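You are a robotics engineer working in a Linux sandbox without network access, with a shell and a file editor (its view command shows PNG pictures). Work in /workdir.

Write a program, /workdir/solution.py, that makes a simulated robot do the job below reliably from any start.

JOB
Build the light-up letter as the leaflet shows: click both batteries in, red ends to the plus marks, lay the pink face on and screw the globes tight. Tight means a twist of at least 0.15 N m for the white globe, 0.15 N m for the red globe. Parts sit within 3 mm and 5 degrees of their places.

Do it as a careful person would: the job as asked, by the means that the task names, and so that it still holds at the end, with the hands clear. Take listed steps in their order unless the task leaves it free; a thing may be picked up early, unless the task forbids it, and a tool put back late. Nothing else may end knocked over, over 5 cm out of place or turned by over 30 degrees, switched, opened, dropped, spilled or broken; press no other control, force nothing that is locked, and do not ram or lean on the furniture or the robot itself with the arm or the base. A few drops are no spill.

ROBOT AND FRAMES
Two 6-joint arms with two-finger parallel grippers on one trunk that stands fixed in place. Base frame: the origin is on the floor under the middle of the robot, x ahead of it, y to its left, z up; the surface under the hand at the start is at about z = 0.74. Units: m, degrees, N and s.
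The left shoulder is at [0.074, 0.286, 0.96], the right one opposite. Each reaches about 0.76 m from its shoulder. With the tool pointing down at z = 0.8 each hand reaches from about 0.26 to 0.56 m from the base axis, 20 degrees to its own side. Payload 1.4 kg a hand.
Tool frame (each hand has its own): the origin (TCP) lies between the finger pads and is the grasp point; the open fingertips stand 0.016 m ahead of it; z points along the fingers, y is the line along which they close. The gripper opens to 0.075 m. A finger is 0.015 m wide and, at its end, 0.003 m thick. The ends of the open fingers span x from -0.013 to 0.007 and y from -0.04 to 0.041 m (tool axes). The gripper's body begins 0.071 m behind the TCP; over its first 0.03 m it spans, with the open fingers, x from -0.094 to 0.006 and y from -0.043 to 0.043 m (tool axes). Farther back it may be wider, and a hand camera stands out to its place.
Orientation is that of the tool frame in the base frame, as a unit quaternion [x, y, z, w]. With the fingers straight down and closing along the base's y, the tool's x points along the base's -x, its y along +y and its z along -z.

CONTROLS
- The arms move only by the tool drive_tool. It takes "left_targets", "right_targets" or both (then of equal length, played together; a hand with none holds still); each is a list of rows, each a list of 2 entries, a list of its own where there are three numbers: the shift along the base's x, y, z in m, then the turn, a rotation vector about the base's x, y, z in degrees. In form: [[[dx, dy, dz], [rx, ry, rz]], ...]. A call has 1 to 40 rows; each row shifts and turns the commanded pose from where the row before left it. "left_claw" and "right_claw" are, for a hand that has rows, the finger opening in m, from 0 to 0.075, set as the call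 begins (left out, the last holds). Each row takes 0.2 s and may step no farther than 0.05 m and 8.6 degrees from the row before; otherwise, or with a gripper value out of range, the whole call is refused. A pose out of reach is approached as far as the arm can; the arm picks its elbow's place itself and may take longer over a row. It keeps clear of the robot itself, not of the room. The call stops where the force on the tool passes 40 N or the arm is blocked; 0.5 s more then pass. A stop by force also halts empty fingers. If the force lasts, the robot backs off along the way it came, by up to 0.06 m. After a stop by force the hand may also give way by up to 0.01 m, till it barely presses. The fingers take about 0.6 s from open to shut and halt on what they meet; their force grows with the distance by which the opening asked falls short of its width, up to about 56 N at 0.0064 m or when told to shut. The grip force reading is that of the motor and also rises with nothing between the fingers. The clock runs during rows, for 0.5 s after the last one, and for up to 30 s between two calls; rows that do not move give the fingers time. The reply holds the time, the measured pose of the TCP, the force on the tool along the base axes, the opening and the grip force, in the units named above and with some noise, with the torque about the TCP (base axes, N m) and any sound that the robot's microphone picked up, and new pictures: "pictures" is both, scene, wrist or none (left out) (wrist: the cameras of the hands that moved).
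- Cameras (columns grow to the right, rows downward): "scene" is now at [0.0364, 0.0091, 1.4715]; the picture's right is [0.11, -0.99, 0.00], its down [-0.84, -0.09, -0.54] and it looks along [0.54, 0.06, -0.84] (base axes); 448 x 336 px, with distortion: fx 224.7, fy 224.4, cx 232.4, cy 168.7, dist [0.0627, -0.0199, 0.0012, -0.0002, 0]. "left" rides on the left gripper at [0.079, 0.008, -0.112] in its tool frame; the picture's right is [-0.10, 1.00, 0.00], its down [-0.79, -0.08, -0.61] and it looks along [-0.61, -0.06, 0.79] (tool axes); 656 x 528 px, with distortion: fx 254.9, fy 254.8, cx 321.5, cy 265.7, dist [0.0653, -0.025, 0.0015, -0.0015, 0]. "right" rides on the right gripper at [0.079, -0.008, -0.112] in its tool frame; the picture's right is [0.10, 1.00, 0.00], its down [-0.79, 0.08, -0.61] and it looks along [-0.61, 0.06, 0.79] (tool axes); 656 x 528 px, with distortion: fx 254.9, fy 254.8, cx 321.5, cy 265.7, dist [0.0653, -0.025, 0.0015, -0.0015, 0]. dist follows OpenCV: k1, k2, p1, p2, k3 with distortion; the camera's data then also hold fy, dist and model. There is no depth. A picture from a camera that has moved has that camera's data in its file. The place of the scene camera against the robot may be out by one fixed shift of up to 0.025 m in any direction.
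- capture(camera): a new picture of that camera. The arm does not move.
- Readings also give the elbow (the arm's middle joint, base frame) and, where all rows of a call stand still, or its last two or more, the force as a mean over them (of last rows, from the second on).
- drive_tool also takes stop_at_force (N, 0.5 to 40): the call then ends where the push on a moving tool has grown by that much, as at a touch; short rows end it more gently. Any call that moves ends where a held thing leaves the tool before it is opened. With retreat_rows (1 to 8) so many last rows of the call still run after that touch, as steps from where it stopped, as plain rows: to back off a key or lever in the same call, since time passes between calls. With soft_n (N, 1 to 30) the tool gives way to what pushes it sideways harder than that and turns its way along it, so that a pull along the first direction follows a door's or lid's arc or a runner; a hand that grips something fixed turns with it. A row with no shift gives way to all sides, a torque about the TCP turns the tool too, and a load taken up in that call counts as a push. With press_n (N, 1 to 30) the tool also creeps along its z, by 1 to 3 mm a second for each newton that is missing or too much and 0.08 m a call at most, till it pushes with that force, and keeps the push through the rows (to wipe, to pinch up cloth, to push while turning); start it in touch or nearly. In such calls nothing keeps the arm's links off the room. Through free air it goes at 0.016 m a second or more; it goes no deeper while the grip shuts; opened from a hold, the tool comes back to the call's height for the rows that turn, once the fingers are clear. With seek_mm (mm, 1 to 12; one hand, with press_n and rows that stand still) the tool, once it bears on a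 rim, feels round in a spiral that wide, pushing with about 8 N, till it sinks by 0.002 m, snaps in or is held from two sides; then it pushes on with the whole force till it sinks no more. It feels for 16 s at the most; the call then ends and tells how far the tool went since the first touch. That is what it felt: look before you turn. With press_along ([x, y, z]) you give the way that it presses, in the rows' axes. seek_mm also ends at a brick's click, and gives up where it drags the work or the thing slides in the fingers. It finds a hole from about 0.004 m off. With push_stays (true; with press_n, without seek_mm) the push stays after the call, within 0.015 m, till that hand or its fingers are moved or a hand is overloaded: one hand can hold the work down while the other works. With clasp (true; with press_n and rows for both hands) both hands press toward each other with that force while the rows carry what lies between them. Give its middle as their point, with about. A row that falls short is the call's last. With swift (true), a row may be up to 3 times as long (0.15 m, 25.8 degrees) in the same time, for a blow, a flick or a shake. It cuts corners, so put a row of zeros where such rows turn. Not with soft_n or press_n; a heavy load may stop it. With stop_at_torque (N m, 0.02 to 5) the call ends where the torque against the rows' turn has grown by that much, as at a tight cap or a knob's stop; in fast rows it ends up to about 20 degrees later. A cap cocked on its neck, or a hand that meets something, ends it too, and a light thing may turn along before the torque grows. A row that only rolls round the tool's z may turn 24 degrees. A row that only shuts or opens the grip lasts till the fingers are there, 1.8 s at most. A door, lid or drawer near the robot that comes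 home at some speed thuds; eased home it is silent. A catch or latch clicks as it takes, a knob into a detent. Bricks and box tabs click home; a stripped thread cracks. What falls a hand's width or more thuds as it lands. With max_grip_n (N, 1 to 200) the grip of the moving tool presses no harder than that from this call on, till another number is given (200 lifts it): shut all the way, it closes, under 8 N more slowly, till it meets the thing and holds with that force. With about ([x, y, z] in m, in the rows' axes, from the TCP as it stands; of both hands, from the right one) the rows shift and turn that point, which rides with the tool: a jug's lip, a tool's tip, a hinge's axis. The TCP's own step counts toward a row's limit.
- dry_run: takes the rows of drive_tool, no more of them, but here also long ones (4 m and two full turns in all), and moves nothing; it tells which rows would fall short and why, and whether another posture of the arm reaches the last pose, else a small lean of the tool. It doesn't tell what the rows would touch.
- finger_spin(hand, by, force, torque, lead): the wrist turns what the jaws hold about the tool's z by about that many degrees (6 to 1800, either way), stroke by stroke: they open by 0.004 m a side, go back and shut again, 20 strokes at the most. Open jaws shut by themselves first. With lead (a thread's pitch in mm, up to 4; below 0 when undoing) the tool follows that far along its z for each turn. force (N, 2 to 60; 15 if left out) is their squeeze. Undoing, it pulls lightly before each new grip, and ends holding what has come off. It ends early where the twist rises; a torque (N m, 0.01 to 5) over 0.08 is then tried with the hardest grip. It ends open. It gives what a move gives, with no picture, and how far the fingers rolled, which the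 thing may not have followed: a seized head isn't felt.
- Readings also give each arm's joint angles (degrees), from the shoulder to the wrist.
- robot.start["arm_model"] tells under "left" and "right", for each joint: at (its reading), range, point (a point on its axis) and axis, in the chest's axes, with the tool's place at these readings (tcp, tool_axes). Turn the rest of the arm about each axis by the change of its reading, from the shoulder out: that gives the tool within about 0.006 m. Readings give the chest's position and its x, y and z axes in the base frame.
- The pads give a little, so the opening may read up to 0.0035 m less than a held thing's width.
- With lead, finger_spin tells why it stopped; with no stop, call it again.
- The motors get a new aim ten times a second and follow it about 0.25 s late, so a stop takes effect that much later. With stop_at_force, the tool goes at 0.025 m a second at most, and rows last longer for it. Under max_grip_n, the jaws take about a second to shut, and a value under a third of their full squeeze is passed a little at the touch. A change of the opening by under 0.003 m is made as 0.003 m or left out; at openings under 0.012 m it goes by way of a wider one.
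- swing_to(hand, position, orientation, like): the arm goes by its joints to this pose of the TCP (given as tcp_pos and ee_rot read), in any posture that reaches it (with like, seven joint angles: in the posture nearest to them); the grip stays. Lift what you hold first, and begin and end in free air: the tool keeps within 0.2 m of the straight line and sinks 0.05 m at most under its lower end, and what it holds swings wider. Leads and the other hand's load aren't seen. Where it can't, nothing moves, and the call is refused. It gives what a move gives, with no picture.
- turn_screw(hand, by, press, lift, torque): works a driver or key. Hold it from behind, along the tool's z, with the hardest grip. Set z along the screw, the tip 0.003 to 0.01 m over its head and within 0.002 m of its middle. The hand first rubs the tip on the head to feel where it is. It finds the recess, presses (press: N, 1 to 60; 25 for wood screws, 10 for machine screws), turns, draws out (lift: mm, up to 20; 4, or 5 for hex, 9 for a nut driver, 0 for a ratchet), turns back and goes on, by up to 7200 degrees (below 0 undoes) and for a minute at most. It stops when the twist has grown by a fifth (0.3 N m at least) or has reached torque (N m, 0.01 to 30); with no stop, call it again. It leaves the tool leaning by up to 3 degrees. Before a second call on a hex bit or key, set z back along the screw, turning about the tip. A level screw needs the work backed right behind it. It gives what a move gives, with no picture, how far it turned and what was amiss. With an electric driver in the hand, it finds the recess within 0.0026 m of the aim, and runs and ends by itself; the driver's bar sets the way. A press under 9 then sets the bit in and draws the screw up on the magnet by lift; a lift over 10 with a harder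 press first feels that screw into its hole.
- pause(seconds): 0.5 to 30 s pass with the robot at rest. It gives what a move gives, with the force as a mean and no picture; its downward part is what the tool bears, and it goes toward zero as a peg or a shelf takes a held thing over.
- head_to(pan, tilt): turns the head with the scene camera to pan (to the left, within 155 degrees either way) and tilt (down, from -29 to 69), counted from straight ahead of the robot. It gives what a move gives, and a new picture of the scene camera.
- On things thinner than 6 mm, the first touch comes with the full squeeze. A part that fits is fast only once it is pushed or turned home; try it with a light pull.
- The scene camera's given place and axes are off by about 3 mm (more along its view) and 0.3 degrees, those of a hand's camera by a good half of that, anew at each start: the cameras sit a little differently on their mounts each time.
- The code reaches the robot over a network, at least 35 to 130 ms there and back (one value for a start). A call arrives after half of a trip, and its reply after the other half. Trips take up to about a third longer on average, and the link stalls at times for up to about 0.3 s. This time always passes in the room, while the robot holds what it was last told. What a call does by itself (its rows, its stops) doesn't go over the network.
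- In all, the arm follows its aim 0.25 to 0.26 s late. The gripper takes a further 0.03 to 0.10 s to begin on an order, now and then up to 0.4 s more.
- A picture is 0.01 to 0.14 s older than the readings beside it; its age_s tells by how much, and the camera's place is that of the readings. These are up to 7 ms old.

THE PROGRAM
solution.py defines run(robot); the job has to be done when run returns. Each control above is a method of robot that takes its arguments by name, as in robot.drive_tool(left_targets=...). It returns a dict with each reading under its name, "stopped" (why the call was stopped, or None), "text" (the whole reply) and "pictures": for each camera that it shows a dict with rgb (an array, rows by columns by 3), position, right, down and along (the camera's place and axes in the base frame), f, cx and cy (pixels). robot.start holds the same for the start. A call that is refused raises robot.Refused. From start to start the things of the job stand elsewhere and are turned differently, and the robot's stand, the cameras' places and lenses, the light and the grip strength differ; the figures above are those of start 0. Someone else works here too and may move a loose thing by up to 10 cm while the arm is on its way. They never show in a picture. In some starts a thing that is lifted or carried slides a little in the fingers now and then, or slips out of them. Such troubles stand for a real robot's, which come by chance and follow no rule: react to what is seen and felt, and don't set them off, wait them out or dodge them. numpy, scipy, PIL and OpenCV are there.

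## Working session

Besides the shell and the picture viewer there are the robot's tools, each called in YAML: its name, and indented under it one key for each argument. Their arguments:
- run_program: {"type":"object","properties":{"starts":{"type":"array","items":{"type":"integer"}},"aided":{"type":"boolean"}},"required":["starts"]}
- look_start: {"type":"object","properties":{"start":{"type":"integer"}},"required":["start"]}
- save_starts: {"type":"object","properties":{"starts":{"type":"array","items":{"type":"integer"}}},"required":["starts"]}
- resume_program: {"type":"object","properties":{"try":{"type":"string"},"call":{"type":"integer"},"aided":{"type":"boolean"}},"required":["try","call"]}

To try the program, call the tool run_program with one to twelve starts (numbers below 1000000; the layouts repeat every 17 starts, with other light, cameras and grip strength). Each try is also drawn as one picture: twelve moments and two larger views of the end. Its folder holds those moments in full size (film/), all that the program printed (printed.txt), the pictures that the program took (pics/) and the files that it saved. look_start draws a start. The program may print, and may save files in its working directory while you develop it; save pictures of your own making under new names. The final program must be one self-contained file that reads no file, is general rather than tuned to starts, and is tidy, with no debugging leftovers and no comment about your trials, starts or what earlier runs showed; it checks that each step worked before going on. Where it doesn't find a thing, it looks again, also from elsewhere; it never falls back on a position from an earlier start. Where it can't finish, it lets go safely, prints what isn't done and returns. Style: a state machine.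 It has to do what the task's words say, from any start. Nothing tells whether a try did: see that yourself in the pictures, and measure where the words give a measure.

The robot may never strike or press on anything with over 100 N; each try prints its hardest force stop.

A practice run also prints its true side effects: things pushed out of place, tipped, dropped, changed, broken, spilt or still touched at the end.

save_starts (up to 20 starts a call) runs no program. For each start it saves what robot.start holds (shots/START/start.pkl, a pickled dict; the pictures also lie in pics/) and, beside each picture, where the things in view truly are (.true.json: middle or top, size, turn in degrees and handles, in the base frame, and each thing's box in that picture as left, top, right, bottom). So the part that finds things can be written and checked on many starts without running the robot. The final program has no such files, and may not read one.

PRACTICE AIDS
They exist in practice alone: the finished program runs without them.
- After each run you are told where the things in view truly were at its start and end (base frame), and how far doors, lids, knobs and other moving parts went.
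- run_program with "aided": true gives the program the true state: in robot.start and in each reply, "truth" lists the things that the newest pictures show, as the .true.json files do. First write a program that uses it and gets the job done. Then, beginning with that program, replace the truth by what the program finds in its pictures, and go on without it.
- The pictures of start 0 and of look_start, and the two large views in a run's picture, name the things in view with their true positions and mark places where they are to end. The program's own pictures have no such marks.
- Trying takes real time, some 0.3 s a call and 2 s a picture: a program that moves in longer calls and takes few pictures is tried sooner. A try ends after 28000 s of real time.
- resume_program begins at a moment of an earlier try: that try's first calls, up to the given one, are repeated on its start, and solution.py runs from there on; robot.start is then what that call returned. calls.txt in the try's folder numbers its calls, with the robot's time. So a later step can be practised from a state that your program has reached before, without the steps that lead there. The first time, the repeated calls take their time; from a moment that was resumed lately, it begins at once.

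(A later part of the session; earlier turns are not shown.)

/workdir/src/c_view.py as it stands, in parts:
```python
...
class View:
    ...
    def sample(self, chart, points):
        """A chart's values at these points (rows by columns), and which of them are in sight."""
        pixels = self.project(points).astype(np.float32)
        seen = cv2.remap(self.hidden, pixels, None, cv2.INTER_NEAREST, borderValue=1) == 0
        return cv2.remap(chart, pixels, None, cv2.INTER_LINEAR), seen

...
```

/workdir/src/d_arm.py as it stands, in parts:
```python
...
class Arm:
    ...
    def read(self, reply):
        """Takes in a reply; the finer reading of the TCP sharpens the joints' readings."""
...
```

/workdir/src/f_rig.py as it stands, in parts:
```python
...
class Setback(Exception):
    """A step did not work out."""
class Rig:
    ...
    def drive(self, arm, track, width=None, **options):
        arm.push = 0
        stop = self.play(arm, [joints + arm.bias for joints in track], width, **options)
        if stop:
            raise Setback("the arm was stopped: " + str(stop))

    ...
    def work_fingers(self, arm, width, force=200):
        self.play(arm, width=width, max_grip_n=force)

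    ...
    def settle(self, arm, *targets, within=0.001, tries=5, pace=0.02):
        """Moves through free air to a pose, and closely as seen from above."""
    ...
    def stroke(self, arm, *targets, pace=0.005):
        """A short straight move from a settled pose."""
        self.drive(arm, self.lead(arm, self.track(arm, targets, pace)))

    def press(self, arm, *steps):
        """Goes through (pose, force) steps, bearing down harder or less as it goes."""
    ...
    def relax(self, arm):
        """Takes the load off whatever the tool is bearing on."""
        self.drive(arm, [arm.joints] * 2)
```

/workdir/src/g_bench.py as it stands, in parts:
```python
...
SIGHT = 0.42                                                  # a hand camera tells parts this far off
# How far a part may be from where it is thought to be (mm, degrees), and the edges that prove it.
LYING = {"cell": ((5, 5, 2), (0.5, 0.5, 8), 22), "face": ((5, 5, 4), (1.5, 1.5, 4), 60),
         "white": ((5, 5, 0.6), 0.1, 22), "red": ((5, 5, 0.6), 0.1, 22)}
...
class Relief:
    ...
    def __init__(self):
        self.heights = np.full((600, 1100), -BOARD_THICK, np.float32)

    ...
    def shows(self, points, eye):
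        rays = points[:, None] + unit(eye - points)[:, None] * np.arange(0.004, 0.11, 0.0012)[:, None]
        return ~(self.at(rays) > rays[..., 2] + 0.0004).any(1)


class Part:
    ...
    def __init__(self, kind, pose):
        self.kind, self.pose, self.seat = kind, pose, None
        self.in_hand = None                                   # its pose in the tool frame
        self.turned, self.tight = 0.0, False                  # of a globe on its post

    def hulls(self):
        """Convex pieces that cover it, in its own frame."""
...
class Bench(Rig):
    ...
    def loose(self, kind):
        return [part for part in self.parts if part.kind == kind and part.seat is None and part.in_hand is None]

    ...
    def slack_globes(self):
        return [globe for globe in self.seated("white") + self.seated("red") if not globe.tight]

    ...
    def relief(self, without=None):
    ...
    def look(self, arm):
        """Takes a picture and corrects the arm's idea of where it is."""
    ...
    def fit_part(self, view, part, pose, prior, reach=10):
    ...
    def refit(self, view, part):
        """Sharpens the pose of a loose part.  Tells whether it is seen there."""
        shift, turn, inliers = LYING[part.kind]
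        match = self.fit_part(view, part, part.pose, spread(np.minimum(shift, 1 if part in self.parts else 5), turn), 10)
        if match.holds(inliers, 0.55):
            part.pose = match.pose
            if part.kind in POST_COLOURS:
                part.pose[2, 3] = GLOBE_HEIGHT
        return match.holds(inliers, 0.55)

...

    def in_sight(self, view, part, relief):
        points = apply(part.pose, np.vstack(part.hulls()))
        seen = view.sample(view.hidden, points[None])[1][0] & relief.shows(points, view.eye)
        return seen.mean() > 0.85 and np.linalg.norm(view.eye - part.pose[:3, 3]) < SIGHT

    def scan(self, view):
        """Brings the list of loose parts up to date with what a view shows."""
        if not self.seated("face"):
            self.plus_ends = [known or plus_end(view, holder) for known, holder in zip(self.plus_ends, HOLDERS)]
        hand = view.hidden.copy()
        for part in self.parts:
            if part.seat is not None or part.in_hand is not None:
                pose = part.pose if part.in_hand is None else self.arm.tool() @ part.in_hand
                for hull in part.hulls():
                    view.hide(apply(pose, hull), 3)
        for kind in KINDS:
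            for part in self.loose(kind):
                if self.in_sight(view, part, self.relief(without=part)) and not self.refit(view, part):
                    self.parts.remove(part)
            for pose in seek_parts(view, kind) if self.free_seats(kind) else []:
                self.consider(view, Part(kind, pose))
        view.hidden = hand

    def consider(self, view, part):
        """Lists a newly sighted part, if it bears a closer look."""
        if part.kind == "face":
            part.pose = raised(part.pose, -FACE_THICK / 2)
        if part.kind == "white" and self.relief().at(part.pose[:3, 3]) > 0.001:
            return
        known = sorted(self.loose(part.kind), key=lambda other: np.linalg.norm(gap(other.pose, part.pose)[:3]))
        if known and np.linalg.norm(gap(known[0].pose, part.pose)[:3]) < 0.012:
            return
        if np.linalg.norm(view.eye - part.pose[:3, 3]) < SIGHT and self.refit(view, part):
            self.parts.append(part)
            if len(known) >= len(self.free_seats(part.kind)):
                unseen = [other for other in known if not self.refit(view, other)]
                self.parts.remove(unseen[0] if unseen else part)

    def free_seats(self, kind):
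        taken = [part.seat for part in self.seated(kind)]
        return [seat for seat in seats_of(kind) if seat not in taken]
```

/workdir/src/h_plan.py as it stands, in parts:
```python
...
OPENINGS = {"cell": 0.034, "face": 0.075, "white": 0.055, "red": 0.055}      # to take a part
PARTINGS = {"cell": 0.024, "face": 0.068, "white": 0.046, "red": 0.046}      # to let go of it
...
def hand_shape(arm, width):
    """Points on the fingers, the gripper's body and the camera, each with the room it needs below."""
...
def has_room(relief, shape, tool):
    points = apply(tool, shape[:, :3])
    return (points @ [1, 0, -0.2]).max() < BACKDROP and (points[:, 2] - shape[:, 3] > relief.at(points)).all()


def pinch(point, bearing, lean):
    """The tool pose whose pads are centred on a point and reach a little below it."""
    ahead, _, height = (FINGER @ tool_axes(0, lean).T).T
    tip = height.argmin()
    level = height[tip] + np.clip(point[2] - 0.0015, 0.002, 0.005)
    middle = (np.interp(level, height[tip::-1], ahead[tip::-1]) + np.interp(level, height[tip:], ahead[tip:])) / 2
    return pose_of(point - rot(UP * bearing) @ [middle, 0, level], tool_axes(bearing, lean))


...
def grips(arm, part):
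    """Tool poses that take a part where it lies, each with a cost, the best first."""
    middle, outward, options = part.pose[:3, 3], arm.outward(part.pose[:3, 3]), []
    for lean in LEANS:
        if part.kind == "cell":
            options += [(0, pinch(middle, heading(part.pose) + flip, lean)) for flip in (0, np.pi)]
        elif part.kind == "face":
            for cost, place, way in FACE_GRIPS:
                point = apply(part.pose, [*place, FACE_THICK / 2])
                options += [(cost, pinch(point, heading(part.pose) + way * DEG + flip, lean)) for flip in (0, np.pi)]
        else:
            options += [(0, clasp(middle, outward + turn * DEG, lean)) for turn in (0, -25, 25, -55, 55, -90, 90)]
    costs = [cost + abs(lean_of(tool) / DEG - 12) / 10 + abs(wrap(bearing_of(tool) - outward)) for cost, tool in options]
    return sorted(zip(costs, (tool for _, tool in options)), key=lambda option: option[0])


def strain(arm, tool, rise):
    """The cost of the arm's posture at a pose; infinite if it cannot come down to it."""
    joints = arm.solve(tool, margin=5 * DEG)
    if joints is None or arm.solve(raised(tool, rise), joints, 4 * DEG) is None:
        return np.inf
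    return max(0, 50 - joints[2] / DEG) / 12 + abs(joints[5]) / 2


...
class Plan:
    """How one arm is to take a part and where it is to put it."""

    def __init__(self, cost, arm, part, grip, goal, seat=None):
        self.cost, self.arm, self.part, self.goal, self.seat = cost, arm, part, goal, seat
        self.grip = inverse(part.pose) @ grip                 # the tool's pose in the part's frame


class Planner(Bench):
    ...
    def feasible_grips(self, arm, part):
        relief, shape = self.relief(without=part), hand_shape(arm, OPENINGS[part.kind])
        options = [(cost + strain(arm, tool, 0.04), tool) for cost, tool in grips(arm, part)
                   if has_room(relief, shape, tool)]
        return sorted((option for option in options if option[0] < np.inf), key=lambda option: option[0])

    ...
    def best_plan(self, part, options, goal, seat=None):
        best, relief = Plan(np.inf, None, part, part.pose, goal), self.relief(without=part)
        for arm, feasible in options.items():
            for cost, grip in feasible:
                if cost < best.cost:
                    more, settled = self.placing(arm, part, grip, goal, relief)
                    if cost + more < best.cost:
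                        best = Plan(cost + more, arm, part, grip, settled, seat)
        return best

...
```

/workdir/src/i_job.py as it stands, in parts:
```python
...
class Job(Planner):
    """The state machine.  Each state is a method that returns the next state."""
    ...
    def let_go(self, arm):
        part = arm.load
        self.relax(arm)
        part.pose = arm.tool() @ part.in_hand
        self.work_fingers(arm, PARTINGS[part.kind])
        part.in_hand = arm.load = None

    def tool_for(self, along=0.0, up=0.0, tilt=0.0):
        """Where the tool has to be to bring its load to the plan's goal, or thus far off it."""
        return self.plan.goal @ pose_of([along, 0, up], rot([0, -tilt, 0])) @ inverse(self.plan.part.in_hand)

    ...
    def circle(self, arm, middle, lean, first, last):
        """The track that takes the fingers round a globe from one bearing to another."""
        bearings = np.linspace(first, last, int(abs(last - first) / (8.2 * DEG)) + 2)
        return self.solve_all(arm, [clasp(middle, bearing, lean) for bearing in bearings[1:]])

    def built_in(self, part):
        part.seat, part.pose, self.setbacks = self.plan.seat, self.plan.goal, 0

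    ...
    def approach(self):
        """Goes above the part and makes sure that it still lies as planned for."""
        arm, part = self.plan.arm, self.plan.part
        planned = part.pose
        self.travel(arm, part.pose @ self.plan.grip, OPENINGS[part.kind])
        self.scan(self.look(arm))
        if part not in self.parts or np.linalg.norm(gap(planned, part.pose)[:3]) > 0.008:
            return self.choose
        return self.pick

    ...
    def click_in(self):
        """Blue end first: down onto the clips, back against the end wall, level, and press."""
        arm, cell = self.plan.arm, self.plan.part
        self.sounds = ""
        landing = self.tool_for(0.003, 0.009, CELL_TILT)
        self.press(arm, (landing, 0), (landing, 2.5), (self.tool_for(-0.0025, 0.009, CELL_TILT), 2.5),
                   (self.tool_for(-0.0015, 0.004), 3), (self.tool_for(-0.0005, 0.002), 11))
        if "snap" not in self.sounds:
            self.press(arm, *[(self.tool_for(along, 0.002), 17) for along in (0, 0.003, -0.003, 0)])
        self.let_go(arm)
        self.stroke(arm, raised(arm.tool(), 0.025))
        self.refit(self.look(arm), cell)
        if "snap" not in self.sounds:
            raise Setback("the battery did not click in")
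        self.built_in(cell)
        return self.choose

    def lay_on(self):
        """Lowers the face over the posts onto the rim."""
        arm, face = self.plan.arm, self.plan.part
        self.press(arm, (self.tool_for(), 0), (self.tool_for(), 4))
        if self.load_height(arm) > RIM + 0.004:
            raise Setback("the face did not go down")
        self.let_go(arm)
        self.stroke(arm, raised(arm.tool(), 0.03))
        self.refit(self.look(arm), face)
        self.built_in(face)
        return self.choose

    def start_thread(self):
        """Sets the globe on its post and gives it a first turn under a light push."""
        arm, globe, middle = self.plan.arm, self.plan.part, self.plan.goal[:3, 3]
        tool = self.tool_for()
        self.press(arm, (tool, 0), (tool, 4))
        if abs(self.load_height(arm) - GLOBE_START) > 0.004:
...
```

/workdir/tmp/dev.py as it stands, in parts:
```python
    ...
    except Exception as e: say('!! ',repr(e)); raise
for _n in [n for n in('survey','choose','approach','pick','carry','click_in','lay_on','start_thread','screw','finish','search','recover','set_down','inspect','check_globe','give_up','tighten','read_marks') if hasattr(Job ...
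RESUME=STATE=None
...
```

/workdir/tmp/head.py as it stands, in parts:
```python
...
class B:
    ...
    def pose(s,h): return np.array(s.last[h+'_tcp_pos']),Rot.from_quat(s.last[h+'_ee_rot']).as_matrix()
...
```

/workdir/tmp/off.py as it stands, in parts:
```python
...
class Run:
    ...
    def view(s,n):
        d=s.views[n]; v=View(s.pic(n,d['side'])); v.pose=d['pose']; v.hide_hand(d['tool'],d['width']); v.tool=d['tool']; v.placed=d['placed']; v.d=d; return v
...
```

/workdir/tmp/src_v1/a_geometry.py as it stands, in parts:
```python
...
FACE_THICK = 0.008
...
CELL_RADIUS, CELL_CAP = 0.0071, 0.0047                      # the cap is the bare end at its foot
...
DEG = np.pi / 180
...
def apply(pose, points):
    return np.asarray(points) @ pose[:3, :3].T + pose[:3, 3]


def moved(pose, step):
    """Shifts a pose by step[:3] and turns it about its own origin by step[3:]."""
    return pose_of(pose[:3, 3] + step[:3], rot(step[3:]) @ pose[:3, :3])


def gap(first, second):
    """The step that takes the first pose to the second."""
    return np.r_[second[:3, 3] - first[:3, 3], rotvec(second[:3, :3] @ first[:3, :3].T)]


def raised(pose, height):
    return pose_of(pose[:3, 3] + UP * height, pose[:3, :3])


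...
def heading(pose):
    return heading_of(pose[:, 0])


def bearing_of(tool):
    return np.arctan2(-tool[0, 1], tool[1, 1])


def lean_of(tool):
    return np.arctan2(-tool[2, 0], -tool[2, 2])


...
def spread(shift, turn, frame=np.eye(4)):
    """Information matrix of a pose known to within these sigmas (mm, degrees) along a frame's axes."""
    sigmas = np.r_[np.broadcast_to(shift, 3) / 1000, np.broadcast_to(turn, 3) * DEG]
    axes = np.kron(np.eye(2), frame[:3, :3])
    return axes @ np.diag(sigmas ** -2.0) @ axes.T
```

```bash
cd /workdir && sed -i 's/\bNAMES\b/TRUE_NAMES/g' tmp/dev.py; cut -c1-210 runs/029_start28/trace.txt | head -120
```

```text
== survey 0 t=0 
   look 3 in 263 1.00 [3.8 -6.1 2.2] [-0.3 -0.0 2.1]
     fit face  171 0.99 by [-1.6 -0.7 1.8] [0.1 -0.2 -0.0] at [0.4 255.3 9.8] [0.1 -0.2 -0.0] true [-0.0 255.0 10.0] yaw 0.0 tilt 0
     fit white  20 0.49 by [-2.3 1.5 -0.1] [0.0 0.0 0.0] at [102.7 -19.5 20.9]  true [67.5 -165.0 21.0] yaw -90.0 tilt 0
   look 5 in 354 0.98 [-0.2 1.3 -0.2] [0.2 0.3 -0.0]
     fit cell  40 1.00 by [-2.5 0.4 -0.3] [0.0 -0.1 -9.3] at [-34.5 -169.6 9.7] [-0.0 -0.1 0.7] true [-32.5 -165.0 11.0] yaw 0.0 tilt 0
     fit white  54 0.90 by [-2.3 0.9 -0.0] [0.0 0.0 0.0] at [66.7 -164.1 21.0]  true [67.5 -165.0 21.0] yaw -90.0 tilt 0
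     fit white  16 0.27 by [1.1 -0.7 -0.1] [0.0 0.0 0.0] at [-100.9 77.3 20.9]  true [67.5 -165.0 21.0] yaw -90.0 tilt 0
     fit white  17 0.28 by [1.5 0.2 -0.0] [0.0 0.0 0.0] at [-142.5 -41.8 21.0]  true [67.5 -165.0 21.0] yaw -90.0 tilt 0
     fit red  26 0.81 by [2.0 -1.8 0.1] [0.0 0.0 0.0] at [137.0 -199.8 21.1]  true [137.5 -200.0 21.0] yaw -90.0 tilt 0
   look 7 in 327 0.96 [0.2 -0.3 -0.3] [-0.0 -0.1 -0.0]
     fit white  28 0.47 by [-3.4 5.3 -0.2] [0.0 0.0 0.0] at [68.6 -237.7 20.8]  true [67.5 -235.0 21.0] yaw -90.0 tilt 0
     fit red  46 0.77 by [12.0 -33.2 1.3] [0.0 0.0 0.0] at [66.0 -300.2 22.3]  true [67.5 -305.0 21.0] yaw -90.0 tilt 0
   look 10 in 393 0.95 [4.2 -8.0 0.1] [3.1 0.1 -0.2]
     fit cell  76 1.00 by [-1.1 0.0 2.3] [-0.0 -0.0 -0.0] at [-33.1 -220.0 12.3] [-0.0 -0.0 -0.0] true [-32.5 -220.0 11.0] yaw 0.0 tilt 0
     fit white  60 1.00 by [1.4 -1.0 0.0] [0.0 0.0 0.0] at [67.4 -235.0 21.0]  true [67.5 -235.0 21.0] yaw -90.0 tilt 0
     fit white  54 0.90 by [-0.5 -0.0 0.0] [0.0 0.0 0.0] at [137.5 -270.0 21.0]  true [137.5 -270.0 21.0] yaw -90.0 tilt 0
     fit white  4 0.15 by [-14.7 0.6 0.0] [0.0 0.0 0.0] at [-116.7 -212.4 21.0]  true [67.5 -235.0 21.0] yaw -90.0 tilt 0
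   look 12 in 411 0.98 [2.0 -1.5 -0.1] [-0.2 -0.4 -0.0]
     fit white  10 0.18 by [-0.3 0.7 -0.0] [0.0 0.0 0.0] at [-102.3 -89.3 21.0]  true [67.5 -165.0 21.0] yaw -90.0 tilt 0
     fit white  23 0.45 by [4.5 -0.2 -0.1] [0.0 0.0 0.0] at [-100.5 122.8 20.9]  true [67.5 -165.0 21.0] yaw -90.0 tilt 0
   look 14 in 317 0.97 [0.5 -0.4 -0.6] [0.1 -0.0 0.3]
     fit face  182 0.82 by [13.7 -1.4 1.9] [0.4 -0.3 -0.5] at [159.7 150.6 9.9] [-0.4 -0.6 179.5] true [-0.0 255.0 10.0] yaw 0.0 tilt 0
== choose 14 t=27.0 
== approach 14 t=27.0 cell0 right lean -0 b -0 cost 2.1
   look 16 in 292 0.94 [-0.2 0.9 -0.1] [0.2 -0.1 0.0]
     fit cell  75 0.99 by [-0.1 -0.3 -0.5] [-0.0 0.2 0.2] at [-33.2 -220.3 11.8] [-0.0 0.2 0.1] true [-32.5 -220.0 11.0] yaw 0.0 tilt 0
== pick 16 t=30.5 
    settle 17 (1) err [-0.6 0.3 -0.2] [-0.0 -0.0 -0.1]  F [-1.8 -0.8  0.2] Mz 0.02 w 34.4 g 0
   look 18 in 167 0.95 [0.3 -0.5 0.1] [-0.1 0.0 -0.2]
     fit cell  74 0.97 by [0.2 0.3 -0.4] [0.0 0.2 -0.1] at [-33.0 -220.0 11.4] [0.0 0.5 -0.0] true [-32.5 -220.0 11.0] yaw 0.0 tilt 0
    stroke 19 (1) err [-0.4 -0.4 -0.1] [-0.3 0.3 -0.1]  F [ 0.1 -0.7  0.7] Mz 0.03 w 34.4 g 0
    work_fingers 20 (1) tcp [-35.0 -220.1 22.3] b -0  F [-0.98  0.06  0.97] Mz 0.01 w 13.0 g 51
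    stroke 21 (1) err [2.0 0.3 -0.6] [-0.0 0.1 0.0] load [-31.1 -219.8 30.8] F [-0.3  0.4 -1.6] Mz -0.01 w 13.0 g 50
== carry 21 t=38.7 
   look 24 in 179 0.99 [0.5 -0.0 1.6] [0.2 -0.2 -0.1]
     fit cell held 29 1.00 by [0.6 0.2 -0.3] [0.0 0.5 -0.1] at [126.1 -53.2 85.7] [0.5 -9.7 -0.1] true [126.5 -54.0 86.0] yaw 0.0 tilt 11
    settle 26 (2) err [-0.2 -0.1 -0.6] [-0.1 0.0 0.0] load [122.8 -52.1 38.2] F [ 1.2  0.  -1.4] Mz 0.03 w 13.0 g 51
   look 27 in 136 0.94 [0.1 -0.3 0.2] [-0.0 -0.0 0.1]
     fit cell held 28 0.93 by [0.6 -0.0 -0.5] [0.0 -0.6 -0.1] at [123.9 -52.7 38.0] [-0.1 -10.6 -0.0] true [124.5 -53.0 38.0] yaw 0.0 tilt 11
== click_in 27 t=49.4 
   [call 28 t=52.9] None ['heard: snap']
    press 28 (1) err [1.3 -1.3 -3.9] [-0.7 -0.7 -0.1] load [120.9 -53.5 12.9] F [-2.5 -0.7  8.8] Mz -0.03 w 13.0 g 51
    work_fingers 30 (1) tcp [117.8 -52.3 26.4] b 0 load [121.1 -52.2 14.5] F [-3.32 -1.96 -0.21] Mz -0.01 w 24.2 g 0
    stroke 31 (1) err [0.1 -0.4 -0.8] [0.1 -0.1 0.0]  F [-0.1  0.1 -0.2] Mz -0.01 w 24.2 g 0
   look 32 in 136 0.89 [-0.5 0.7 0.4] [0.1 -0.0 0.1]
     fit cell  73 0.96 by [0.3 -0.4 -0.7] [0.0 0.0 -0.3] at [120.6 -52.0 14.7] [-0.7 -0.7 -0.1] true [120.5 -53.0 15.0] yaw 0.0 tilt 1
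== choose 32 t=57.4 
== approach 32 t=57.4 cell1 right lean 0 b -0 cost 2.5
   look 35 in 284 0.97 [-0.7 -0.1 -0.0] [-0.1 0.0 0.2]
     fit cell  74 0.97 by [-0.5 0.0 -0.3] [-0.0 0.1 0.2] at [-33.7 -165.2 11.2] [-0.0 -0.1 0.2] true [-33.5 -165.0 11.0] yaw 0.0 tilt 0
     fit white  9 0.29 by [1.3 -3.2 0.1] [0.0 0.0 0.0] at [-43.7 -381.2 21.1]  true [66.5 -235.0 21.0] yaw -90.0 tilt 0
== pick 35 t=61.5 
    settle 36 (1) err [0.9 1.0 0.9] [0.1 -0.2 0.1]  F [0.6 0.6 0.5] Mz 0.0 w 34.1 g 0
   look 37 in 185 0.92 [-0.1 -0.5 -0.1] [-0.1 0.1 -0.1]
     fit cell  21 0.28 by [-2.9 0.1 -0.9] [0.0 -0.2 -0.1] at [-36.6 -165.2 10.3] [-0.0 -0.2 0.2] true [-2.5 -165.0 10.0] yaw 0.0 tilt 7
!!  Setback('the batt is no longer where it was')
== recover 37 t=66.1 
    work_fingers 38 (1) tcp [-34.7 -164.9 34.9] b 0  F [-0.52 -0.42  0.03] Mz 0.01 w 46.2 g 0
   look 40 in 265 0.95 [0.0 0.0 0.0] [0.1 -0.0 -0.0]
     fit cell  52 0.68 by [-1.7 -0.4 -3.5] [0.0 0.5 -0.1] at [0.3 -164.4 6.5] [0.0 0.5 -0.1] true [-2.5 -165.0 10.0] yaw 0.0 tilt 7
     fit white  5 0.10 by [0.1 -2.8 0.0] [0.0 0.0 0.0] at [-107.9 -323.8 21.0]  true [66.5 -235.0 21.0] yaw -90.0 tilt 0
     fit white  9 0.29 by [0.2 -4.2 0.1] [0.0 0.0 0.0] at [-32.8 -382.2 21.1]  true [66.5 -235.0 21.0] yaw -90.0 tilt 0
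     fit red  11 0.48 by [9.2 -4.8 0.2] [0.0 0.0 0.0] at [129.2 -199.8 21.2]  true [136.5 -200.0 21.0] yaw -90.0 tilt 0
== choose 40 t=70.2 
== approach 40 t=70.2 cell1 right lean -0 b -0 cost 2.4
   look 42 in 313 0.95 [-0.4 0.6 0.4] [0.1 -0.0 0.2]
     fit cell  72 0.95 by [0.4 -0.3 -1.1] [-0.0 0.6 0.2] at [0.7 -164.7 5.4] [-0.0 1.1 0.1] true [-2.5 -165.0 10.0] yaw 0.0 tilt 7
     fit white  8 0.25 by [0.3 -3.7 0.1] [0.0 0.0 0.0] at [12.3 -381.7 21.1]  true [66.5 -235.0 21.0] yaw -90.0 tilt 0
== pick 42 t=72.6 
    settle 43 (1) err [-0.5 0.6 -1.2] [0.1 0.1 -0.1]  F [ 0.6  0.2 -0.9] Mz 0.04 w 34.1 g 0
   look 44 in 180 0.90 [0.2 -0.6 -0.1] [-0.1 -0.0 -0.1]
     fit cell  63 0.83 by [1.1 0.5 -0.9] [0.0 0.9 -0.3] at [1.8 -164.2 4.4] [0.0 2.0 -0.2] true [-2.5 -165.0 10.0] yaw 0.0 tilt 7
    stroke 45 (1) err [0.2 0.3 0.2] [0.1 0.0 0.0]  F [-2.1 -0.4  0.4] Mz 0.0 w 34.1 g 0
    work_fingers 46 (1) tcp [1.0 -164.5 15.5] b -0  F [-1.09 -0.55  0.67] Mz -0.03 w 13.3 g 51
    stroke 47 (1) err [1.9 -0.3 -0.0] [0.2 -0.3 -0.0] load [3.7 -164.8 24.4] F [ 0.8  0.8 -2. ] Mz 0.02 w 13.3 g 51
== carry 47 t=81.1 
   look 50 in 213 0.96 [-0.4 -0.2 -0.3] [-0.1 0.1 0.0]
     fit cell held 44 0.94 by [-3.8 0.2 3.3] [-0.0 4.5 -0.1] at [36.6 -53.3 87.3] [0.0 -5.2 0.1] true [35.5 -54.0 89.0] yaw 0.0 tilt 5
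    settle 52 (2) err [-0.1 -0.4 0.3] [-0.1 0.0 0.0] load [42.9 -52.4 39.1] F [ 0.6 -1.   0.6] Mz 0.0 w 13.0 g 51
   look 53 in 147 0.94 [-0.4 -0.3 -0.5] [-0.1 0.1 0.1]
     fit cell held 44 1.00 by [-0.7 -0.0 0.8] [-0.0 0.4 0.0] at [41.7 -52.8 39.3] [-0.3 -9.5 0.2] true [41.5 -53.0 40.0] yaw 0.0 tilt 10
== click_in 53 t=91.0 
    press 54 (1) err [0.4 -0.8 -0.0] [-0.4 -0.4 0.0] load [39.9 -52.9 16.7] F [-1.6 -0.8 11.5] Mz -0.04 w 13.0 g 51
    press 55 (1) err [-0.4 -0.8 -0.5] [-0.5 0.1 -0.2] load [39.6 -52.9 16.3] F [-0.3  0.7 15.3] Mz 0.03 w 13.0 g 51
    work_fingers 57 (1) tcp [42.9 -51.4 24.2] b 0 load [40.8 -51.2 17.8] F [-0.1   0.16 -0.14] Mz -0.01 w 24.2 g 0
    stroke 58 (1) err [1.6 0.7 -0.6] [0.2 -0.1 -0.0]  F [-0.4 -1.  -1.7] Mz 0.0 w 24.2 g 0
   look 59 in 174 1.00 [0.0 -0.0 -0.5] [-0.1 -0.0 0.0]
     fit cell  71 0.95 by [0.1 -0.7 -1.0] [-0.0 -0.0 -0.2] at [40.6 -52.0 17.3] [-0.4 0.0 -0.2] true [39.5 -52.0 18.0] yaw 0.0 tilt 1
!!  Setback('the battery did not click in')
== recover 59 t=101.0 
    work_fingers 60 (1) tcp [44.5 -50.6 48.0] b 0  F [ 0.44  0.11 -0.69] Mz 0.02 w 36.0 g 0
   look 62 in 205 1.00 [-0.0 0.3 -0.1] [0.1 0.0 -0.0]
     fit cell  75 0.99 by [-0.0 0.1 -0.1] [-0.0 -0.2 -0.2] at [40.6 -52.0 17.2] [-0.4 -0.2 -0.4] true [39.5 -52.0 18.0] yaw 0.0 tilt 1
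     fit cell  14 0.64 by [-0.0 -0.1 0.0] [-0.0 0.0 2.3] at [28.0 -52.1 10.0] [-0.0 -0.0 -177.7] true [39.5 -52.0 18.0] yaw 0.0 tilt 1
== choose 62 t=104.7 
!!  Setback('no way was found to bring a part to its place')
== recover 62 t=104.7 
    work_fingers 63 (1) tcp [46.2 -50.3 92.7] b 0  F [-1.48 -0.9  -0.56] Mz -0.05 w 48.0 g 0
   look 65 in 229 1.00 [-0.4 0.3 -0.0] [0.0 0.0 0.1]
     fit cell  75 0.99 by [0.1 -0.1 -0.4] [-0.0 -0.0 0.1] at [40.7 -52.0 16.8] [-0.4 -0.2 -0.3] true [39.5 -52.0 18.0] yaw 0.0 tilt 1
     fit cell  4 0.67 by [0.0 -0.0 0.5] [-0.0 0.0 0.6] at [28.0 -52.0 10.5] [-0.0 -0.0 -179.4] true [39.5 -52.0 18.0] yaw 0.0 tilt 1
== choose 65 t=107.9 
!!  Setback('no way was found to bring a part to its place')
== recover 65 t=107.9 
    work_fingers 66 (1) tcp [47.5 -49.1 93.9] b 0  F [ 0.82  1.16 -0.19] Mz 0.0 w 60.1 g 0
   look 68 in 238 1.00 [-0.4 0.3 0.1] [0.1 0.0 0.1]
     fit cell  74 0.97 by [0.1 0.0 -0.3] [-0.0 -0.0 0.1] at [40.8 -52.0 16.4] [-0.4 -0.2 -0.2] true [39.5 -52.0 18.0] yaw 0.0 tilt 1
     fit cell  4 0.80 by [0.0 -0.0 0.5] [-0.0 0.0 0.7] at [28.0 -52.0 10.5] [-0.0 -0.0 -179.3] true [39.5 -52.0 18.0] yaw 0.0 tilt 1
== choose 68 t=111.2 
!!  Setback('no way was found to bring a part to its place')
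== recover 68 t=111.2 
    work_fingers 69 (1) tcp [48.6 -48.3 94.9] b 0  F [ 1.51  1.38 -0.12] Mz 0.01 w 72.2 g 0
   look 71 in 236 1.00 [-0.2 -0.0 -0.0] [-0.0 -0.0 0.1]
     fit cell  74 0.97 by [-0.2 0.0 0.2] [-0.0 -0.2 -0.3] at [40.7 -52.0 16.6] [-0.4 -0.4 -0.5] true [39.5 -52.0 18.0] yaw 0.0 tilt 1
     fit cell  4 0.80 by [-0.0 -0.2 0.4] [-0.0 0.0 -0.2] at [26.0 -52.2 10.4] [0.0 0.0 179.8] true [39.5 -52.0 18.0] yaw 0.0 tilt 1
== choose 71 t=114.3 
!!  Setback('no way was found to bring a part to its place')
== recover 71 t=114.3 
    work_fingers 72 (1) tcp [49.2 -48.4 95.4] b 0  F [-1.18 -0.49 -0.13] Mz -0.03 w 75.0 g 0
```

```bash
cd /workdir && python3 - <<'E'
def sub(f,a,b,n=1):
    s=open(f).read(); assert s.count(a)>=1,(f,a); open(f,'w').write(s.replace(a,b,n))
g='src/g_bench.py'
sub(g,'''LYING = {"cell": ((5, 5, 2), (0.5, 0.5, 8), 22), "face": ((5, 5, 4), (1.5, 1.5, 4), 60),''','''LYING = {"cell": ((5, 5, 2), (0.1, 4, 8), 22), "face": ((5, 5, 4), (1.5, 1.5, 4), 60),''')
sub(g,'''        match = self.fit_part(view, part, part.pose, spread(np.minimum(shift, 1 if part in self.parts else 5), turn), 10)
''','''        prior = spread(np.minimum(shift, 1.5) if part in self.parts else shift, turn, part.pose)
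        match = self.fit_part(view, part, part.pose, prior)
''')
s=open(g).read()
a=s.index('    def in_sight('); b=s.index('    def scan(')
s=s[:a]+'''    def in_sight(self, view, part, share):
        points = apply(part.pose, np.vstack(part.hulls()))
        seen = view.sample(view.hidden, points[None])[1][0] & self.relief(without=part).shows(points, view.eye)
        return seen.mean() > share and np.linalg.norm(view.eye - part.pose[:3, 3]) < SIGHT

'''+s[b:]
s=s.replace('self.in_sight(view, part, self.relief(without=part))','self.in_sight(view, part, 0.85)')
a=s.index('        known = sorted(self.loose(part.kind)'); b=s.index('    def free_seats')
s=s[:a]+'''        apart = {"cell": 0.013, "face": np.inf}.get(part.kind, 0.025)
        if any(np.linalg.norm(gap(other.pose, part.pose)[:2]) < apart for other in self.loose(part.kind)):
            return
        if self.in_sight(view, part, 0.7) and self.refit(view, part):
            self.parts.append(part)

'''+s[b:]
open(g,'w').write(s)
h='src/h_plan.py'
sub(h,'''def pinch(point, bearing, lean):
    """The tool pose whose pads are centred on a point and reach a little below it."""''','''def pinch(point, bearing, lean, depth=0.0045):
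    """The tool pose whose pads are centred on a point and reach this far below it."""''')
sub(h,'height[tip] + np.clip(point[2] - 0.0015, 0.002, 0.005)','height[tip] + depth')
sub(h,'pinch(point, heading(part.pose) + way * DEG + flip, lean))','pinch(point, heading(part.pose) + way * DEG + flip, lean, depth))')
sub(h,'''                point = apply(part.pose, [*place, FACE_THICK / 2])
''','''                point = apply(part.pose, [*place, FACE_THICK / 2])
                depth = np.clip(point[2] - 0.0015, 0.002, 0.005)
''')
sub(h,'''        relief, shape = self.relief(without=part), hand_shape(arm, OPENINGS[part.kind])
        options = [(cost + strain(arm, tool, 0.04), tool) for cost, tool in grips(arm, part)
                   if has_room(relief, shape, tool)]
''','''        relief, options = self.relief(without=part), []
        wide, narrow = (hand_shape(arm, widths[part.kind]) for widths in (OPENINGS, PARTINGS))
        for cost, tool in grips(arm, part):
            if has_room(relief, wide, tool):
                options.append((cost + strain(arm, tool, 0.04), tool, OPENINGS[part.kind]))
            elif has_room(relief, narrow, tool):
                options.append((cost + strain(arm, tool, 0.04) + 2, tool, PARTINGS[part.kind]))
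''')
sub(h,'for cost, grip in feasible:','for cost, grip, opening in feasible:')
sub(h,'Plan(cost + more, arm, part, grip, settled, seat)','Plan(cost + more, arm, part, grip, opening, settled, seat)')
sub(h,'Plan(np.inf, None, part, part.pose, goal)','Plan(np.inf, None, part, part.pose, 0, goal, seat)')
sub(h,'''    def __init__(self, cost, arm, part, grip, goal, seat=None):
        self.cost, self.arm, self.part, self.goal, self.seat = cost, arm, part, goal, seat
''','''    def __init__(self, cost, arm, part, grip, opening, goal, seat):
        self.cost, self.arm, self.part, self.opening, self.goal, self.seat = cost, arm, part, opening, goal, seat
''')
i='src/i_job.py'
sub(i,'self.plan.grip, OPENINGS[part.kind])','self.plan.grip, self.plan.opening)')
sub(i,'''        if "snap" not in self.sounds:
            self.press(arm, *[(self.tool_for(along, 0.002), 17) for along in (0, 0.003, -0.003, 0)])
        self.let_go(arm)
        self.stroke(arm, raised(arm.tool(), 0.025))
        self.refit(self.look(arm), cell)
        if "snap" not in self.sounds:
            raise Setback("the battery did not click in")
        self.built_in(cell)
        return self.choose
''','''        if "snap" not in self.sounds:
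            self.press(arm, *[(self.tool_for(along, 0.002), 15) for along in (0, 0.003, -0.003, 0)])
        self.let_go(arm)
        self.stroke(arm, raised(arm.tool(), 0.028))
        return self.push_home

    def push_home(self):
        """Checks the battery, and presses it with the shut fingertips if it still stands proud."""
        arm, cell, goal = self.plan.arm, self.plan.part, self.plan.goal
        for presses in range(3, -1, -1):
            seen = self.refit(self.look(arm), cell)
            miss = gap(goal, cell.pose)
            if seen and np.linalg.norm(miss[:3]) < (0.003 if "snap" in self.sounds else 0.0012) and abs(miss[4]) < 4 * DEG:
                self.built_in(cell)
                return self.choose
            if not (seen and presses and np.abs(miss[:2]).max() < 0.005):
                raise Setback("the battery did not click in")
            top = apply(cell.pose, [np.clip(0.15 * cell.pose[2, 0], -0.012, 0.012), 0, CELL_RADIUS])
            tool = pinch(top, bearing_of(arm.tool()), max(lean_of(arm.tool()), 0), 0)
            self.work_fingers(arm, 0)
            self.settle(arm, raised(tool, 0.008))
            self.press(arm, (tool, 0), *[(moved(tool, np.r_[along, 0, -0.002, 0, 0, 0]), 14)
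                                         for along in (0, 0.003, -0.003)])
            self.relax(arm)
            self.stroke(arm, raised(arm.tool(), 0.02))
            self.work_fingers(arm, OPENINGS["cell"])
''')
sub(i,'''        self.stroke(arm, raised(arm.tool(), 0.03))
        height = self''','''        self.drive(arm, self.circle(arm, middle, lean, now, (low + high) / 2))
        self.stroke(arm, raised(arm.tool(), 0.03))
        height = self''')
sub('tmp/dev.py',"'read_marks')","'read_marks','push_home')")
E
cat > tmp/quick.py <<'E'

def _noscrew(s):
    g=s.slack_globes()[0]; g.tight=True; s.stroke(s.arm,raised(s.arm.tool(),.03)); return s.choose
Job.screw=_noscrew
E
python3 tmp/build.py tmp/dev.py tmp/quick.py
```

```text
(no output)
```

run_program:
  starts: [28,2,3,5,7,10]
  aided: true

```text
start 28: the program ran to its end; ended at 319 s after 171 calls; force stops 0; side effects: none; picture: runs/030_start28/film.png
truly, at the start (base frame, m): marquee letter face middle [0.346, 0.265, 0.763], turned 0.0 degrees; battery middle [0.262, -0.155, 0.76], turned 0.0 degrees; battery middle [0.262, -0.21, 0.76], turned 0.0 degrees; white globe middle [0.362, -0.155, 0.768], turned -90.0 degrees; red globe middle [0.362, -0.295, 0.768], turned -90.0 degrees; white globe middle [0.362, -0.225, 0.768], turned -90.0 degrees; red globe middle [0.432, -0.19, 0.768], turned -90.0 degrees; white globe middle [0.432, -0.26, 0.768], turned -90.0 degrees; marquee letter shell middle [0.346, 0.01, 0.773], turned 0.0 degrees; marquee letter work board middle [0.347, 0.01, 0.75], turned -90.0 degrees; marquee letter leaflet middle [0.679, 0.08, 0.873], turned -80.0 degrees
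truly, at the end (base frame, m): marquee letter face middle [0.345, 0.011, 0.779], turned -1.0 degrees; white globe middle [0.454, -0.043, 0.808], turned -147.0 degrees; red globe middle [0.242, 0.011, 0.808], turned -96.0 degrees; white globe middle [0.295, 0.063, 0.808], turned -110.0 degrees; red globe middle [0.374, -0.042, 0.808], turned -131.0 degrees; white globe middle [0.294, -0.041, 0.808], turned -114.0 degrees; lanyard peg middle [0.33, 0.727, 0.772], turned -90.0 degrees; drying block middle [0.355, 0.752, 0.748], turned -90.0 degrees; marquee letter shell middle [0.346, 0.01, 0.773], turned -1.0 degrees
calls 171 pictures 41 time 318.9

start 2: the program ran to its end; ended at 321 s after 170 calls; force stops 0; side effects: none; picture: runs/030_start2/film.png
truly, at the start (base frame, m): marquee letter face middle [0.496, 0.365, 0.763], turned 0.0 degrees; battery middle [0.412, -0.055, 0.76], turned 0.0 degrees; battery middle [0.412, -0.11, 0.76], turned 0.0 degrees; white globe middle [0.512, -0.055, 0.768], turned -90.0 degrees; red globe middle [0.512, -0.195, 0.768], turned -90.0 degrees; white globe middle [0.512, -0.125, 0.768], turned -90.0 degrees; red globe middle [0.582, -0.09, 0.768], turned -90.0 degrees; white globe middle [0.582, -0.16, 0.768], turned -90.0 degrees; marquee letter shell middle [0.496, 0.11, 0.773], turned 0.0 degrees; marquee letter work board middle [0.497, 0.11, 0.75], turned -90.0 degrees
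truly, at the end (base frame, m): marquee letter face middle [0.496, 0.111, 0.779], turned 0.0 degrees; white globe middle [0.445, 0.162, 0.808], turned -136.0 degrees; red globe middle [0.393, 0.111, 0.808], turned -115.0 degrees; white globe middle [0.605, 0.058, 0.808], turned -117.0 degrees; red globe middle [0.525, 0.058, 0.808], turned -116.0 degrees; white globe middle [0.445, 0.058, 0.808], turned -126.0 degrees; marquee letter work board middle [0.497, 0.11, 0.75], turned -90.0 degrees; marquee letter shell middle [0.496, 0.11, 0.773], turned 0.0 degrees
calls 170 pictures 42 time 321.2

start 3: the program ran to its end; ended at 291 s after 161 calls; force stops 0; side effects: none; picture: runs/030_start3/film.png
truly, at the start (base frame, m): marquee letter face middle [0.446, 0.215, 0.763], turned 0.0 degrees; battery middle [0.362, -0.205, 0.76], turned 0.0 degrees; battery middle [0.362, -0.26, 0.76], turned 0.0 degrees; white globe middle [0.462, -0.205, 0.768], turned -90.0 degrees; red globe middle [0.462, -0.345, 0.768], turned -90.0 degrees; white globe middle [0.462, -0.275, 0.768], turned -90.0 degrees; red globe middle [0.532, -0.24, 0.768], turned -90.0 degrees; white globe middle [0.532, -0.31, 0.768], turned -90.0 degrees; marquee letter shell middle [0.446, -0.04, 0.773], turned 0.0 degrees; marquee letter work board middle [0.447, -0.04, 0.75], turned -90.0 degrees
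truly, at the end (base frame, m): marquee letter face middle [0.445, -0.039, 0.779], turned 0.0 degrees; white globe middle [0.394, 0.012, 0.808], turned -124.0 degrees; red globe middle [0.342, -0.04, 0.808], turned -103.0 degrees; white globe middle [0.394, -0.092, 0.808], turned -125.0 degrees; red globe middle [0.474, -0.092, 0.808], turned -135.0 degrees; white globe middle [0.554, -0.091, 0.808], turned -129.0 degrees; lanyard peg middle [0.43, 0.677, 0.772], turned -90.0 degrees; lanyard peg middle [0.48, 0.677, 0.772], turned -90.0 degrees; drying block middle [0.455, 0.702, 0.748], turned -90.0 degrees; marquee letter shell middle [0.445, -0.04, 0.773], turned 0.0 degrees; marquee letter work board middle [0.447, -0.04, 0.75], turned -90.0 degrees
calls 161 pictures 41 time 290.8

start 5: the program ran to its end; ended at 588 s after 339 calls; force stops 0; side effects: none; picture: runs/030_start5/film.png
truly, at the start (base frame, m): marquee letter face middle [0.446, 0.315, 0.763], turned 0.0 degrees; battery middle [0.362, -0.105, 0.76], turned 0.0 degrees; battery middle [0.362, -0.16, 0.76], turned 0.0 degrees; white globe middle [0.462, -0.105, 0.768], turned -90.0 degrees; red globe middle [0.462, -0.245, 0.768], turned -90.0 degrees; white globe middle [0.462, -0.175, 0.768], turned -90.0 degrees; red globe middle [0.532, -0.14, 0.768], turned -90.0 degrees; white globe middle [0.532, -0.21, 0.768], turned -90.0 degrees; marquee letter shell middle [0.446, 0.06, 0.773], turned 0.0 degrees; marquee letter work board middle [0.447, 0.06, 0.75], turned -90.0 degrees; marquee letter leaflet middle [0.738, -0.07, 0.873], turned -88.0 degrees
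truly, at the end (base frame, m): marquee letter face middle [0.446, 0.315, 0.763], turned 0.0 degrees; battery middle [0.516, 0.004, 0.77], turned 0.0 degrees; battery middle [0.436, 0.005, 0.77], turned 0.0 degrees; white globe middle [0.462, -0.105, 0.768], turned -90.0 degrees; red globe middle [0.462, -0.245, 0.768], turned -90.0 degrees; white globe middle [0.462, -0.175, 0.768], turned -90.0 degrees; red globe middle [0.532, -0.14, 0.768], turned -90.0 degrees; white globe middle [0.532, -0.21, 0.768], turned -90.0 degrees; marquee letter shell middle [0.448, 0.057, 0.777], turned -1.0 degrees; marquee letter work board middle [0.447, 0.06, 0.75], turned -90.0 degrees; marquee letter leaflet middle [0.738, -0.07, 0.873], turned -88.0 degrees; lanyard peg middle [0.43, 0.777, 0.772], turned -90.0 degrees
Setback: the battery did not click in
Setback: the battery did not click in
Setback: the battery did not click in
Setback: the arm was stopped: stopped in row 5 (right hand): the held thing left the tool; the commanded pose is now the measured one
Setback: the fingers did not close on the battery
Setback: the battery did not click in
Setback: the battery did not click in
Not done: cell
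calls 339 pictures 73 time 588.0

start 7: the program ran to its end; ended at 472 s after 249 calls; force stops 0; side effects: none; picture: runs/030_start7/film.png
truly, at the start (base frame, m): marquee letter face middle [0.496, 0.415, 0.763], turned 0.0 degrees; battery middle [0.412, -0.005, 0.76], turned 0.0 degrees; battery middle [0.412, -0.06, 0.76], turned 0.0 degrees; white globe middle [0.512, -0.005, 0.768], turned -90.0 degrees; red globe middle [0.512, -0.145, 0.768], turned -90.0 degrees; white globe middle [0.512, -0.075, 0.768], turned -90.0 degrees; red globe middle [0.582, -0.04, 0.768], turned -90.0 degrees; white globe middle [0.582, -0.11, 0.768], turned -90.0 degrees; marquee letter shell middle [0.496, 0.16, 0.773], turned 0.0 degrees; marquee letter work board middle [0.497, 0.16, 0.75], turned -90.0 degrees
truly, at the end (base frame, m): marquee letter face middle [0.494, 0.159, 0.779], turned 0.0 degrees; white globe middle [0.444, 0.211, 0.808], turned -132.0 degrees; red globe middle [0.524, 0.107, 0.808], turned -106.0 degrees; white globe middle [0.604, 0.108, 0.808], turned -107.0 degrees; red globe middle [0.392, 0.159, 0.808], turned -122.0 degrees; white globe middle [0.444, 0.107, 0.808], turned -117.0 degrees; marquee letter work board middle [0.496, 0.16, 0.75], turned -90.0 degrees; marquee letter shell middle [0.495, 0.159, 0.773], turned 0.0 degrees
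Setback: the globe did not meet the thread
Setback: a pose is out of reach
Setback: the globe did not meet the thread
Setback: the globe did not meet the thread
Setback: a pose is out of reach
calls 249 pictures 59 time 472.1

start 10: the program ran to its end; ended at 187 s after 101 calls; force stops 0; side effects: none; picture: runs/030_start10/film.png
truly, at the start (base frame, m): marquee letter face middle [0.396, 0.315, 0.763], turned 0.0 degrees; battery middle [0.312, -0.105, 0.76], turned 0.0 degrees; battery middle [0.312, -0.16, 0.76], turned 0.0 degrees; white globe middle [0.412, -0.105, 0.768], turned -90.0 degrees; red globe middle [0.412, -0.245, 0.768], turned -90.0 degrees; white globe middle [0.412, -0.175, 0.768], turned -90.0 degrees; red globe middle [0.482, -0.14, 0.768], turned -90.0 degrees; white globe middle [0.482, -0.21, 0.768], turned -90.0 degrees; marquee letter shell middle [0.396, 0.06, 0.773], turned 0.0 degrees; marquee letter work board middle [0.397, 0.06, 0.75], turned -90.0 degrees
truly, at the end (base frame, m): marquee letter face middle [0.397, 0.061, 0.779], turned 0.0 degrees; white globe middle [0.505, 0.008, 0.808], turned -139.0 degrees; red globe middle [0.412, -0.245, 0.768], turned -90.0 degrees; white globe middle [0.412, -0.175, 0.768], turned -90.0 degrees; red globe middle [0.482, -0.14, 0.768], turned -90.0 degrees; white globe middle [0.482, -0.21, 0.768], turned -90.0 degrees; marquee letter shell middle [0.397, 0.061, 0.773], turned 0.0 degrees; marquee letter work board middle [0.397, 0.06, 0.75], turned -90.0 degrees; marquee letter leaflet middle [0.72, 0.062, 0.873], turned -93.0 degrees
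Setback: a pose is out of reach
Setback: a pose is out of reach
Setback: a pose is out of reach
Setback: a pose is out of reach
Setback: a pose is out of reach
Setback: a pose is out of reach
Setback: a pose is out of reach
Not done: white
calls 101 pictures 26 time 187.2
```

```bash
cd /workdir; cat > tmp/sum.sh <<'E'
#!/bin/bash
cd /workdir; for d in runs/$(printf %03d $1)_*; do echo "#### $d"; grep -E "^== (appr|search|recover|give|finish|set_down)|!!|call" $d/trace.txt | grep -v "torque grew" | cut -c1-130; done
E
chmod +x tmp/sum.sh; tmp/sum.sh 30
```

```text
#### runs/030_start10
== approach 14 t=27.9 cell0 left lean 10 b -0 cost 2.0
   [call 30 t=62.9] None ['heard: snap']
== approach 34 t=68.0 cell1 right lean 10 b -0 cost 1.3
   [call 48 t=96.3] None ['heard: snap']
== approach 52 t=101.0 face0 left lean 10 b -0 cost 0.6
== approach 71 t=135.4 white0 left lean 20 b -49 cost 1.0
== recover 95 t=181.6 
!!  Setback('a pose is out of reach')
== recover 96 t=182.7 
!!  Setback('a pose is out of reach')
== recover 97 t=183.7 
!!  Setback('a pose is out of reach')
== recover 98 t=184.7 
!!  Setback('a pose is out of reach')
== recover 99 t=185.6 
!!  Setback('a pose is out of reach')
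== recover 100 t=186.4 
!!  Setback('a pose is out of reach')
== give_up 101 t=187.2 
#### runs/030_start2
== approach 14 t=27.3 cell0 left lean 30 b -0 cost 3.4
   [call 30 t=62.1] None ['heard: snap']
== approach 34 t=66.8 cell1 left lean 10 b 1 cost 1.7
   [call 50 t=95.0] None ['heard: snap']
== search 54 t=99.4 
== approach 57 t=104.4 face0 left lean 10 b -0 cost 0.7
== approach 76 t=136.2 white0 left lean 38 b -43 cost 2.8
== approach 96 t=171.9 white2 right lean 20 b 15 cost 1.0
== approach 114 t=208.9 white4 left lean 30 b -38 cost 2.0
== approach 132 t=246.7 red1 right lean 30 b 22 cost 2.1
== approach 150 t=281.2 red3 right lean 20 b 14 cost 1.0
== finish 169 t=316.6 
#### runs/030_start28
== approach 14 t=27.7 cell0 right lean 0 b 0 cost 2.1
   [call 29 t=56.2] None ['heard: snap']
== approach 33 t=60.7 cell1 right lean -0 b 0 cost 2.5
   [call 47 t=84.4] None ['heard: snap']
== approach 51 t=88.9 face0 left lean 10 b -0 cost 0.9
== approach 72 t=127.5 white0 right lean 10 b 26 cost 0.4
== approach 91 t=165.6 white2 right lean 10 b 7 cost 0.4
== approach 110 t=200.8 white4 right lean 10 b 14 cost 0.4
== approach 129 t=236.3 red1 right lean 10 b 17 cost 0.4
== approach 149 t=274.3 red3 right lean 10 b 2 cost 0.4
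== finish 170 t=314.7 
#### runs/030_start3
== approach 14 t=26.2 cell0 right lean 10 b -0 cost 0.9
   [call 28 t=51.5] None ['heard: snap']
== approach 32 t=56.1 cell1 right lean 10 b -0 cost 0.7
   [call 46 t=80.5] None ['heard: snap']
== approach 50 t=84.9 face0 left lean 20 b 0 cost 1.7
== approach 70 t=121.0 white0 right lean 20 b -2 cost 1.0
== approach 88 t=156.7 white2 right lean 10 b 3 cost 0.4
== approach 106 t=189.2 white4 right lean 10 b 13 cost 0.4
== approach 124 t=221.5 red1 right lean 10 b 7 cost 0.4
== approach 142 t=253.8 red3 right lean 10 b -7 cost 0.4
== finish 160 t=287.0 
#### runs/030_start5
== approach 14 t=28.6 cell0 right lean 20 b -0 cost 2.5
   [call 30 t=58.9] None ['heard: snap']
== approach 34 t=63.8 cell1 right lean 10 b -0 cost 1.2
   [call 48 t=88.0] None ['heard: snap']
!!  Setback('the battery did not click in')
== recover 77 t=135.3 
== approach 80 t=138.7 cell1 right lean 10 b -0 cost 3.6
!!  Setback('the battery did not click in')
== recover 140 t=247.2 
== approach 143 t=250.6 cell1 right lean 10 b 1 cost 3.5
!!  Setback('the battery did not click in')
== recover 196 t=341.6 
== approach 199 t=344.8 cell1 right lean 10 b 1 cost 3.6
   [call 209 t=362.7] stopped in row 5 (right hand): the held thing left the tool; the commanded pose is now the measured one ['st
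!!  Setback('the arm was stopped: stopped in row 5 (right hand): the held thing left the tool; the commanded pose is now the measu
== recover 209 t=362.7 
== approach 212 t=366.1 cell1 right lean 10 b 0 cost 3.6
!!  Setback('the fingers did not close on the battery')
== recover 222 t=383.9 
== approach 225 t=388.1 cell1 right lean 10 b 1 cost 3.6
!!  Setback('the battery did not click in')
== recover 281 t=487.1 
== approach 284 t=490.6 cell1 right lean 10 b 1 cost 3.6
!!  Setback('the battery did not click in')
== give_up 339 t=588.0 
#### runs/030_start7
== approach 14 t=29.0 cell0 left lean 20 b 0 cost 2.2
   [call 34 t=72.5] None ['heard: snap']
== approach 45 t=89.2 cell1 left lean 10 b 1 cost 1.5
   [call 60 t=115.2] None ['heard: snap']
== approach 81 t=149.2 face0 left lean 10 b 0 cost 0.8
== approach 101 t=182.9 white0 left lean 30 b -39 cost 2.3
== approach 119 t=214.8 white2 right lean 30 b 21 cost 2.0
!!  Setback('the globe did not meet the thread')
== recover 135 t=247.9 
== approach 147 t=270.3 white4 left lean 20 b -34 cost 1.2
== approach 171 t=321.5 red1 right lean 38 b 20 cost 2.7
== recover 190 t=359.3 
== approach 193 t=363.3 red3 right lean 30 b 28 cost 2.0
!!  Setback('the globe did not meet the thread')
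== recover 215 t=406.1 
!!  Setback('the globe did not meet the thread')
== recover 230 t=434.2 
== recover 245 t=463.3 
== finish 248 t=467.3 
```

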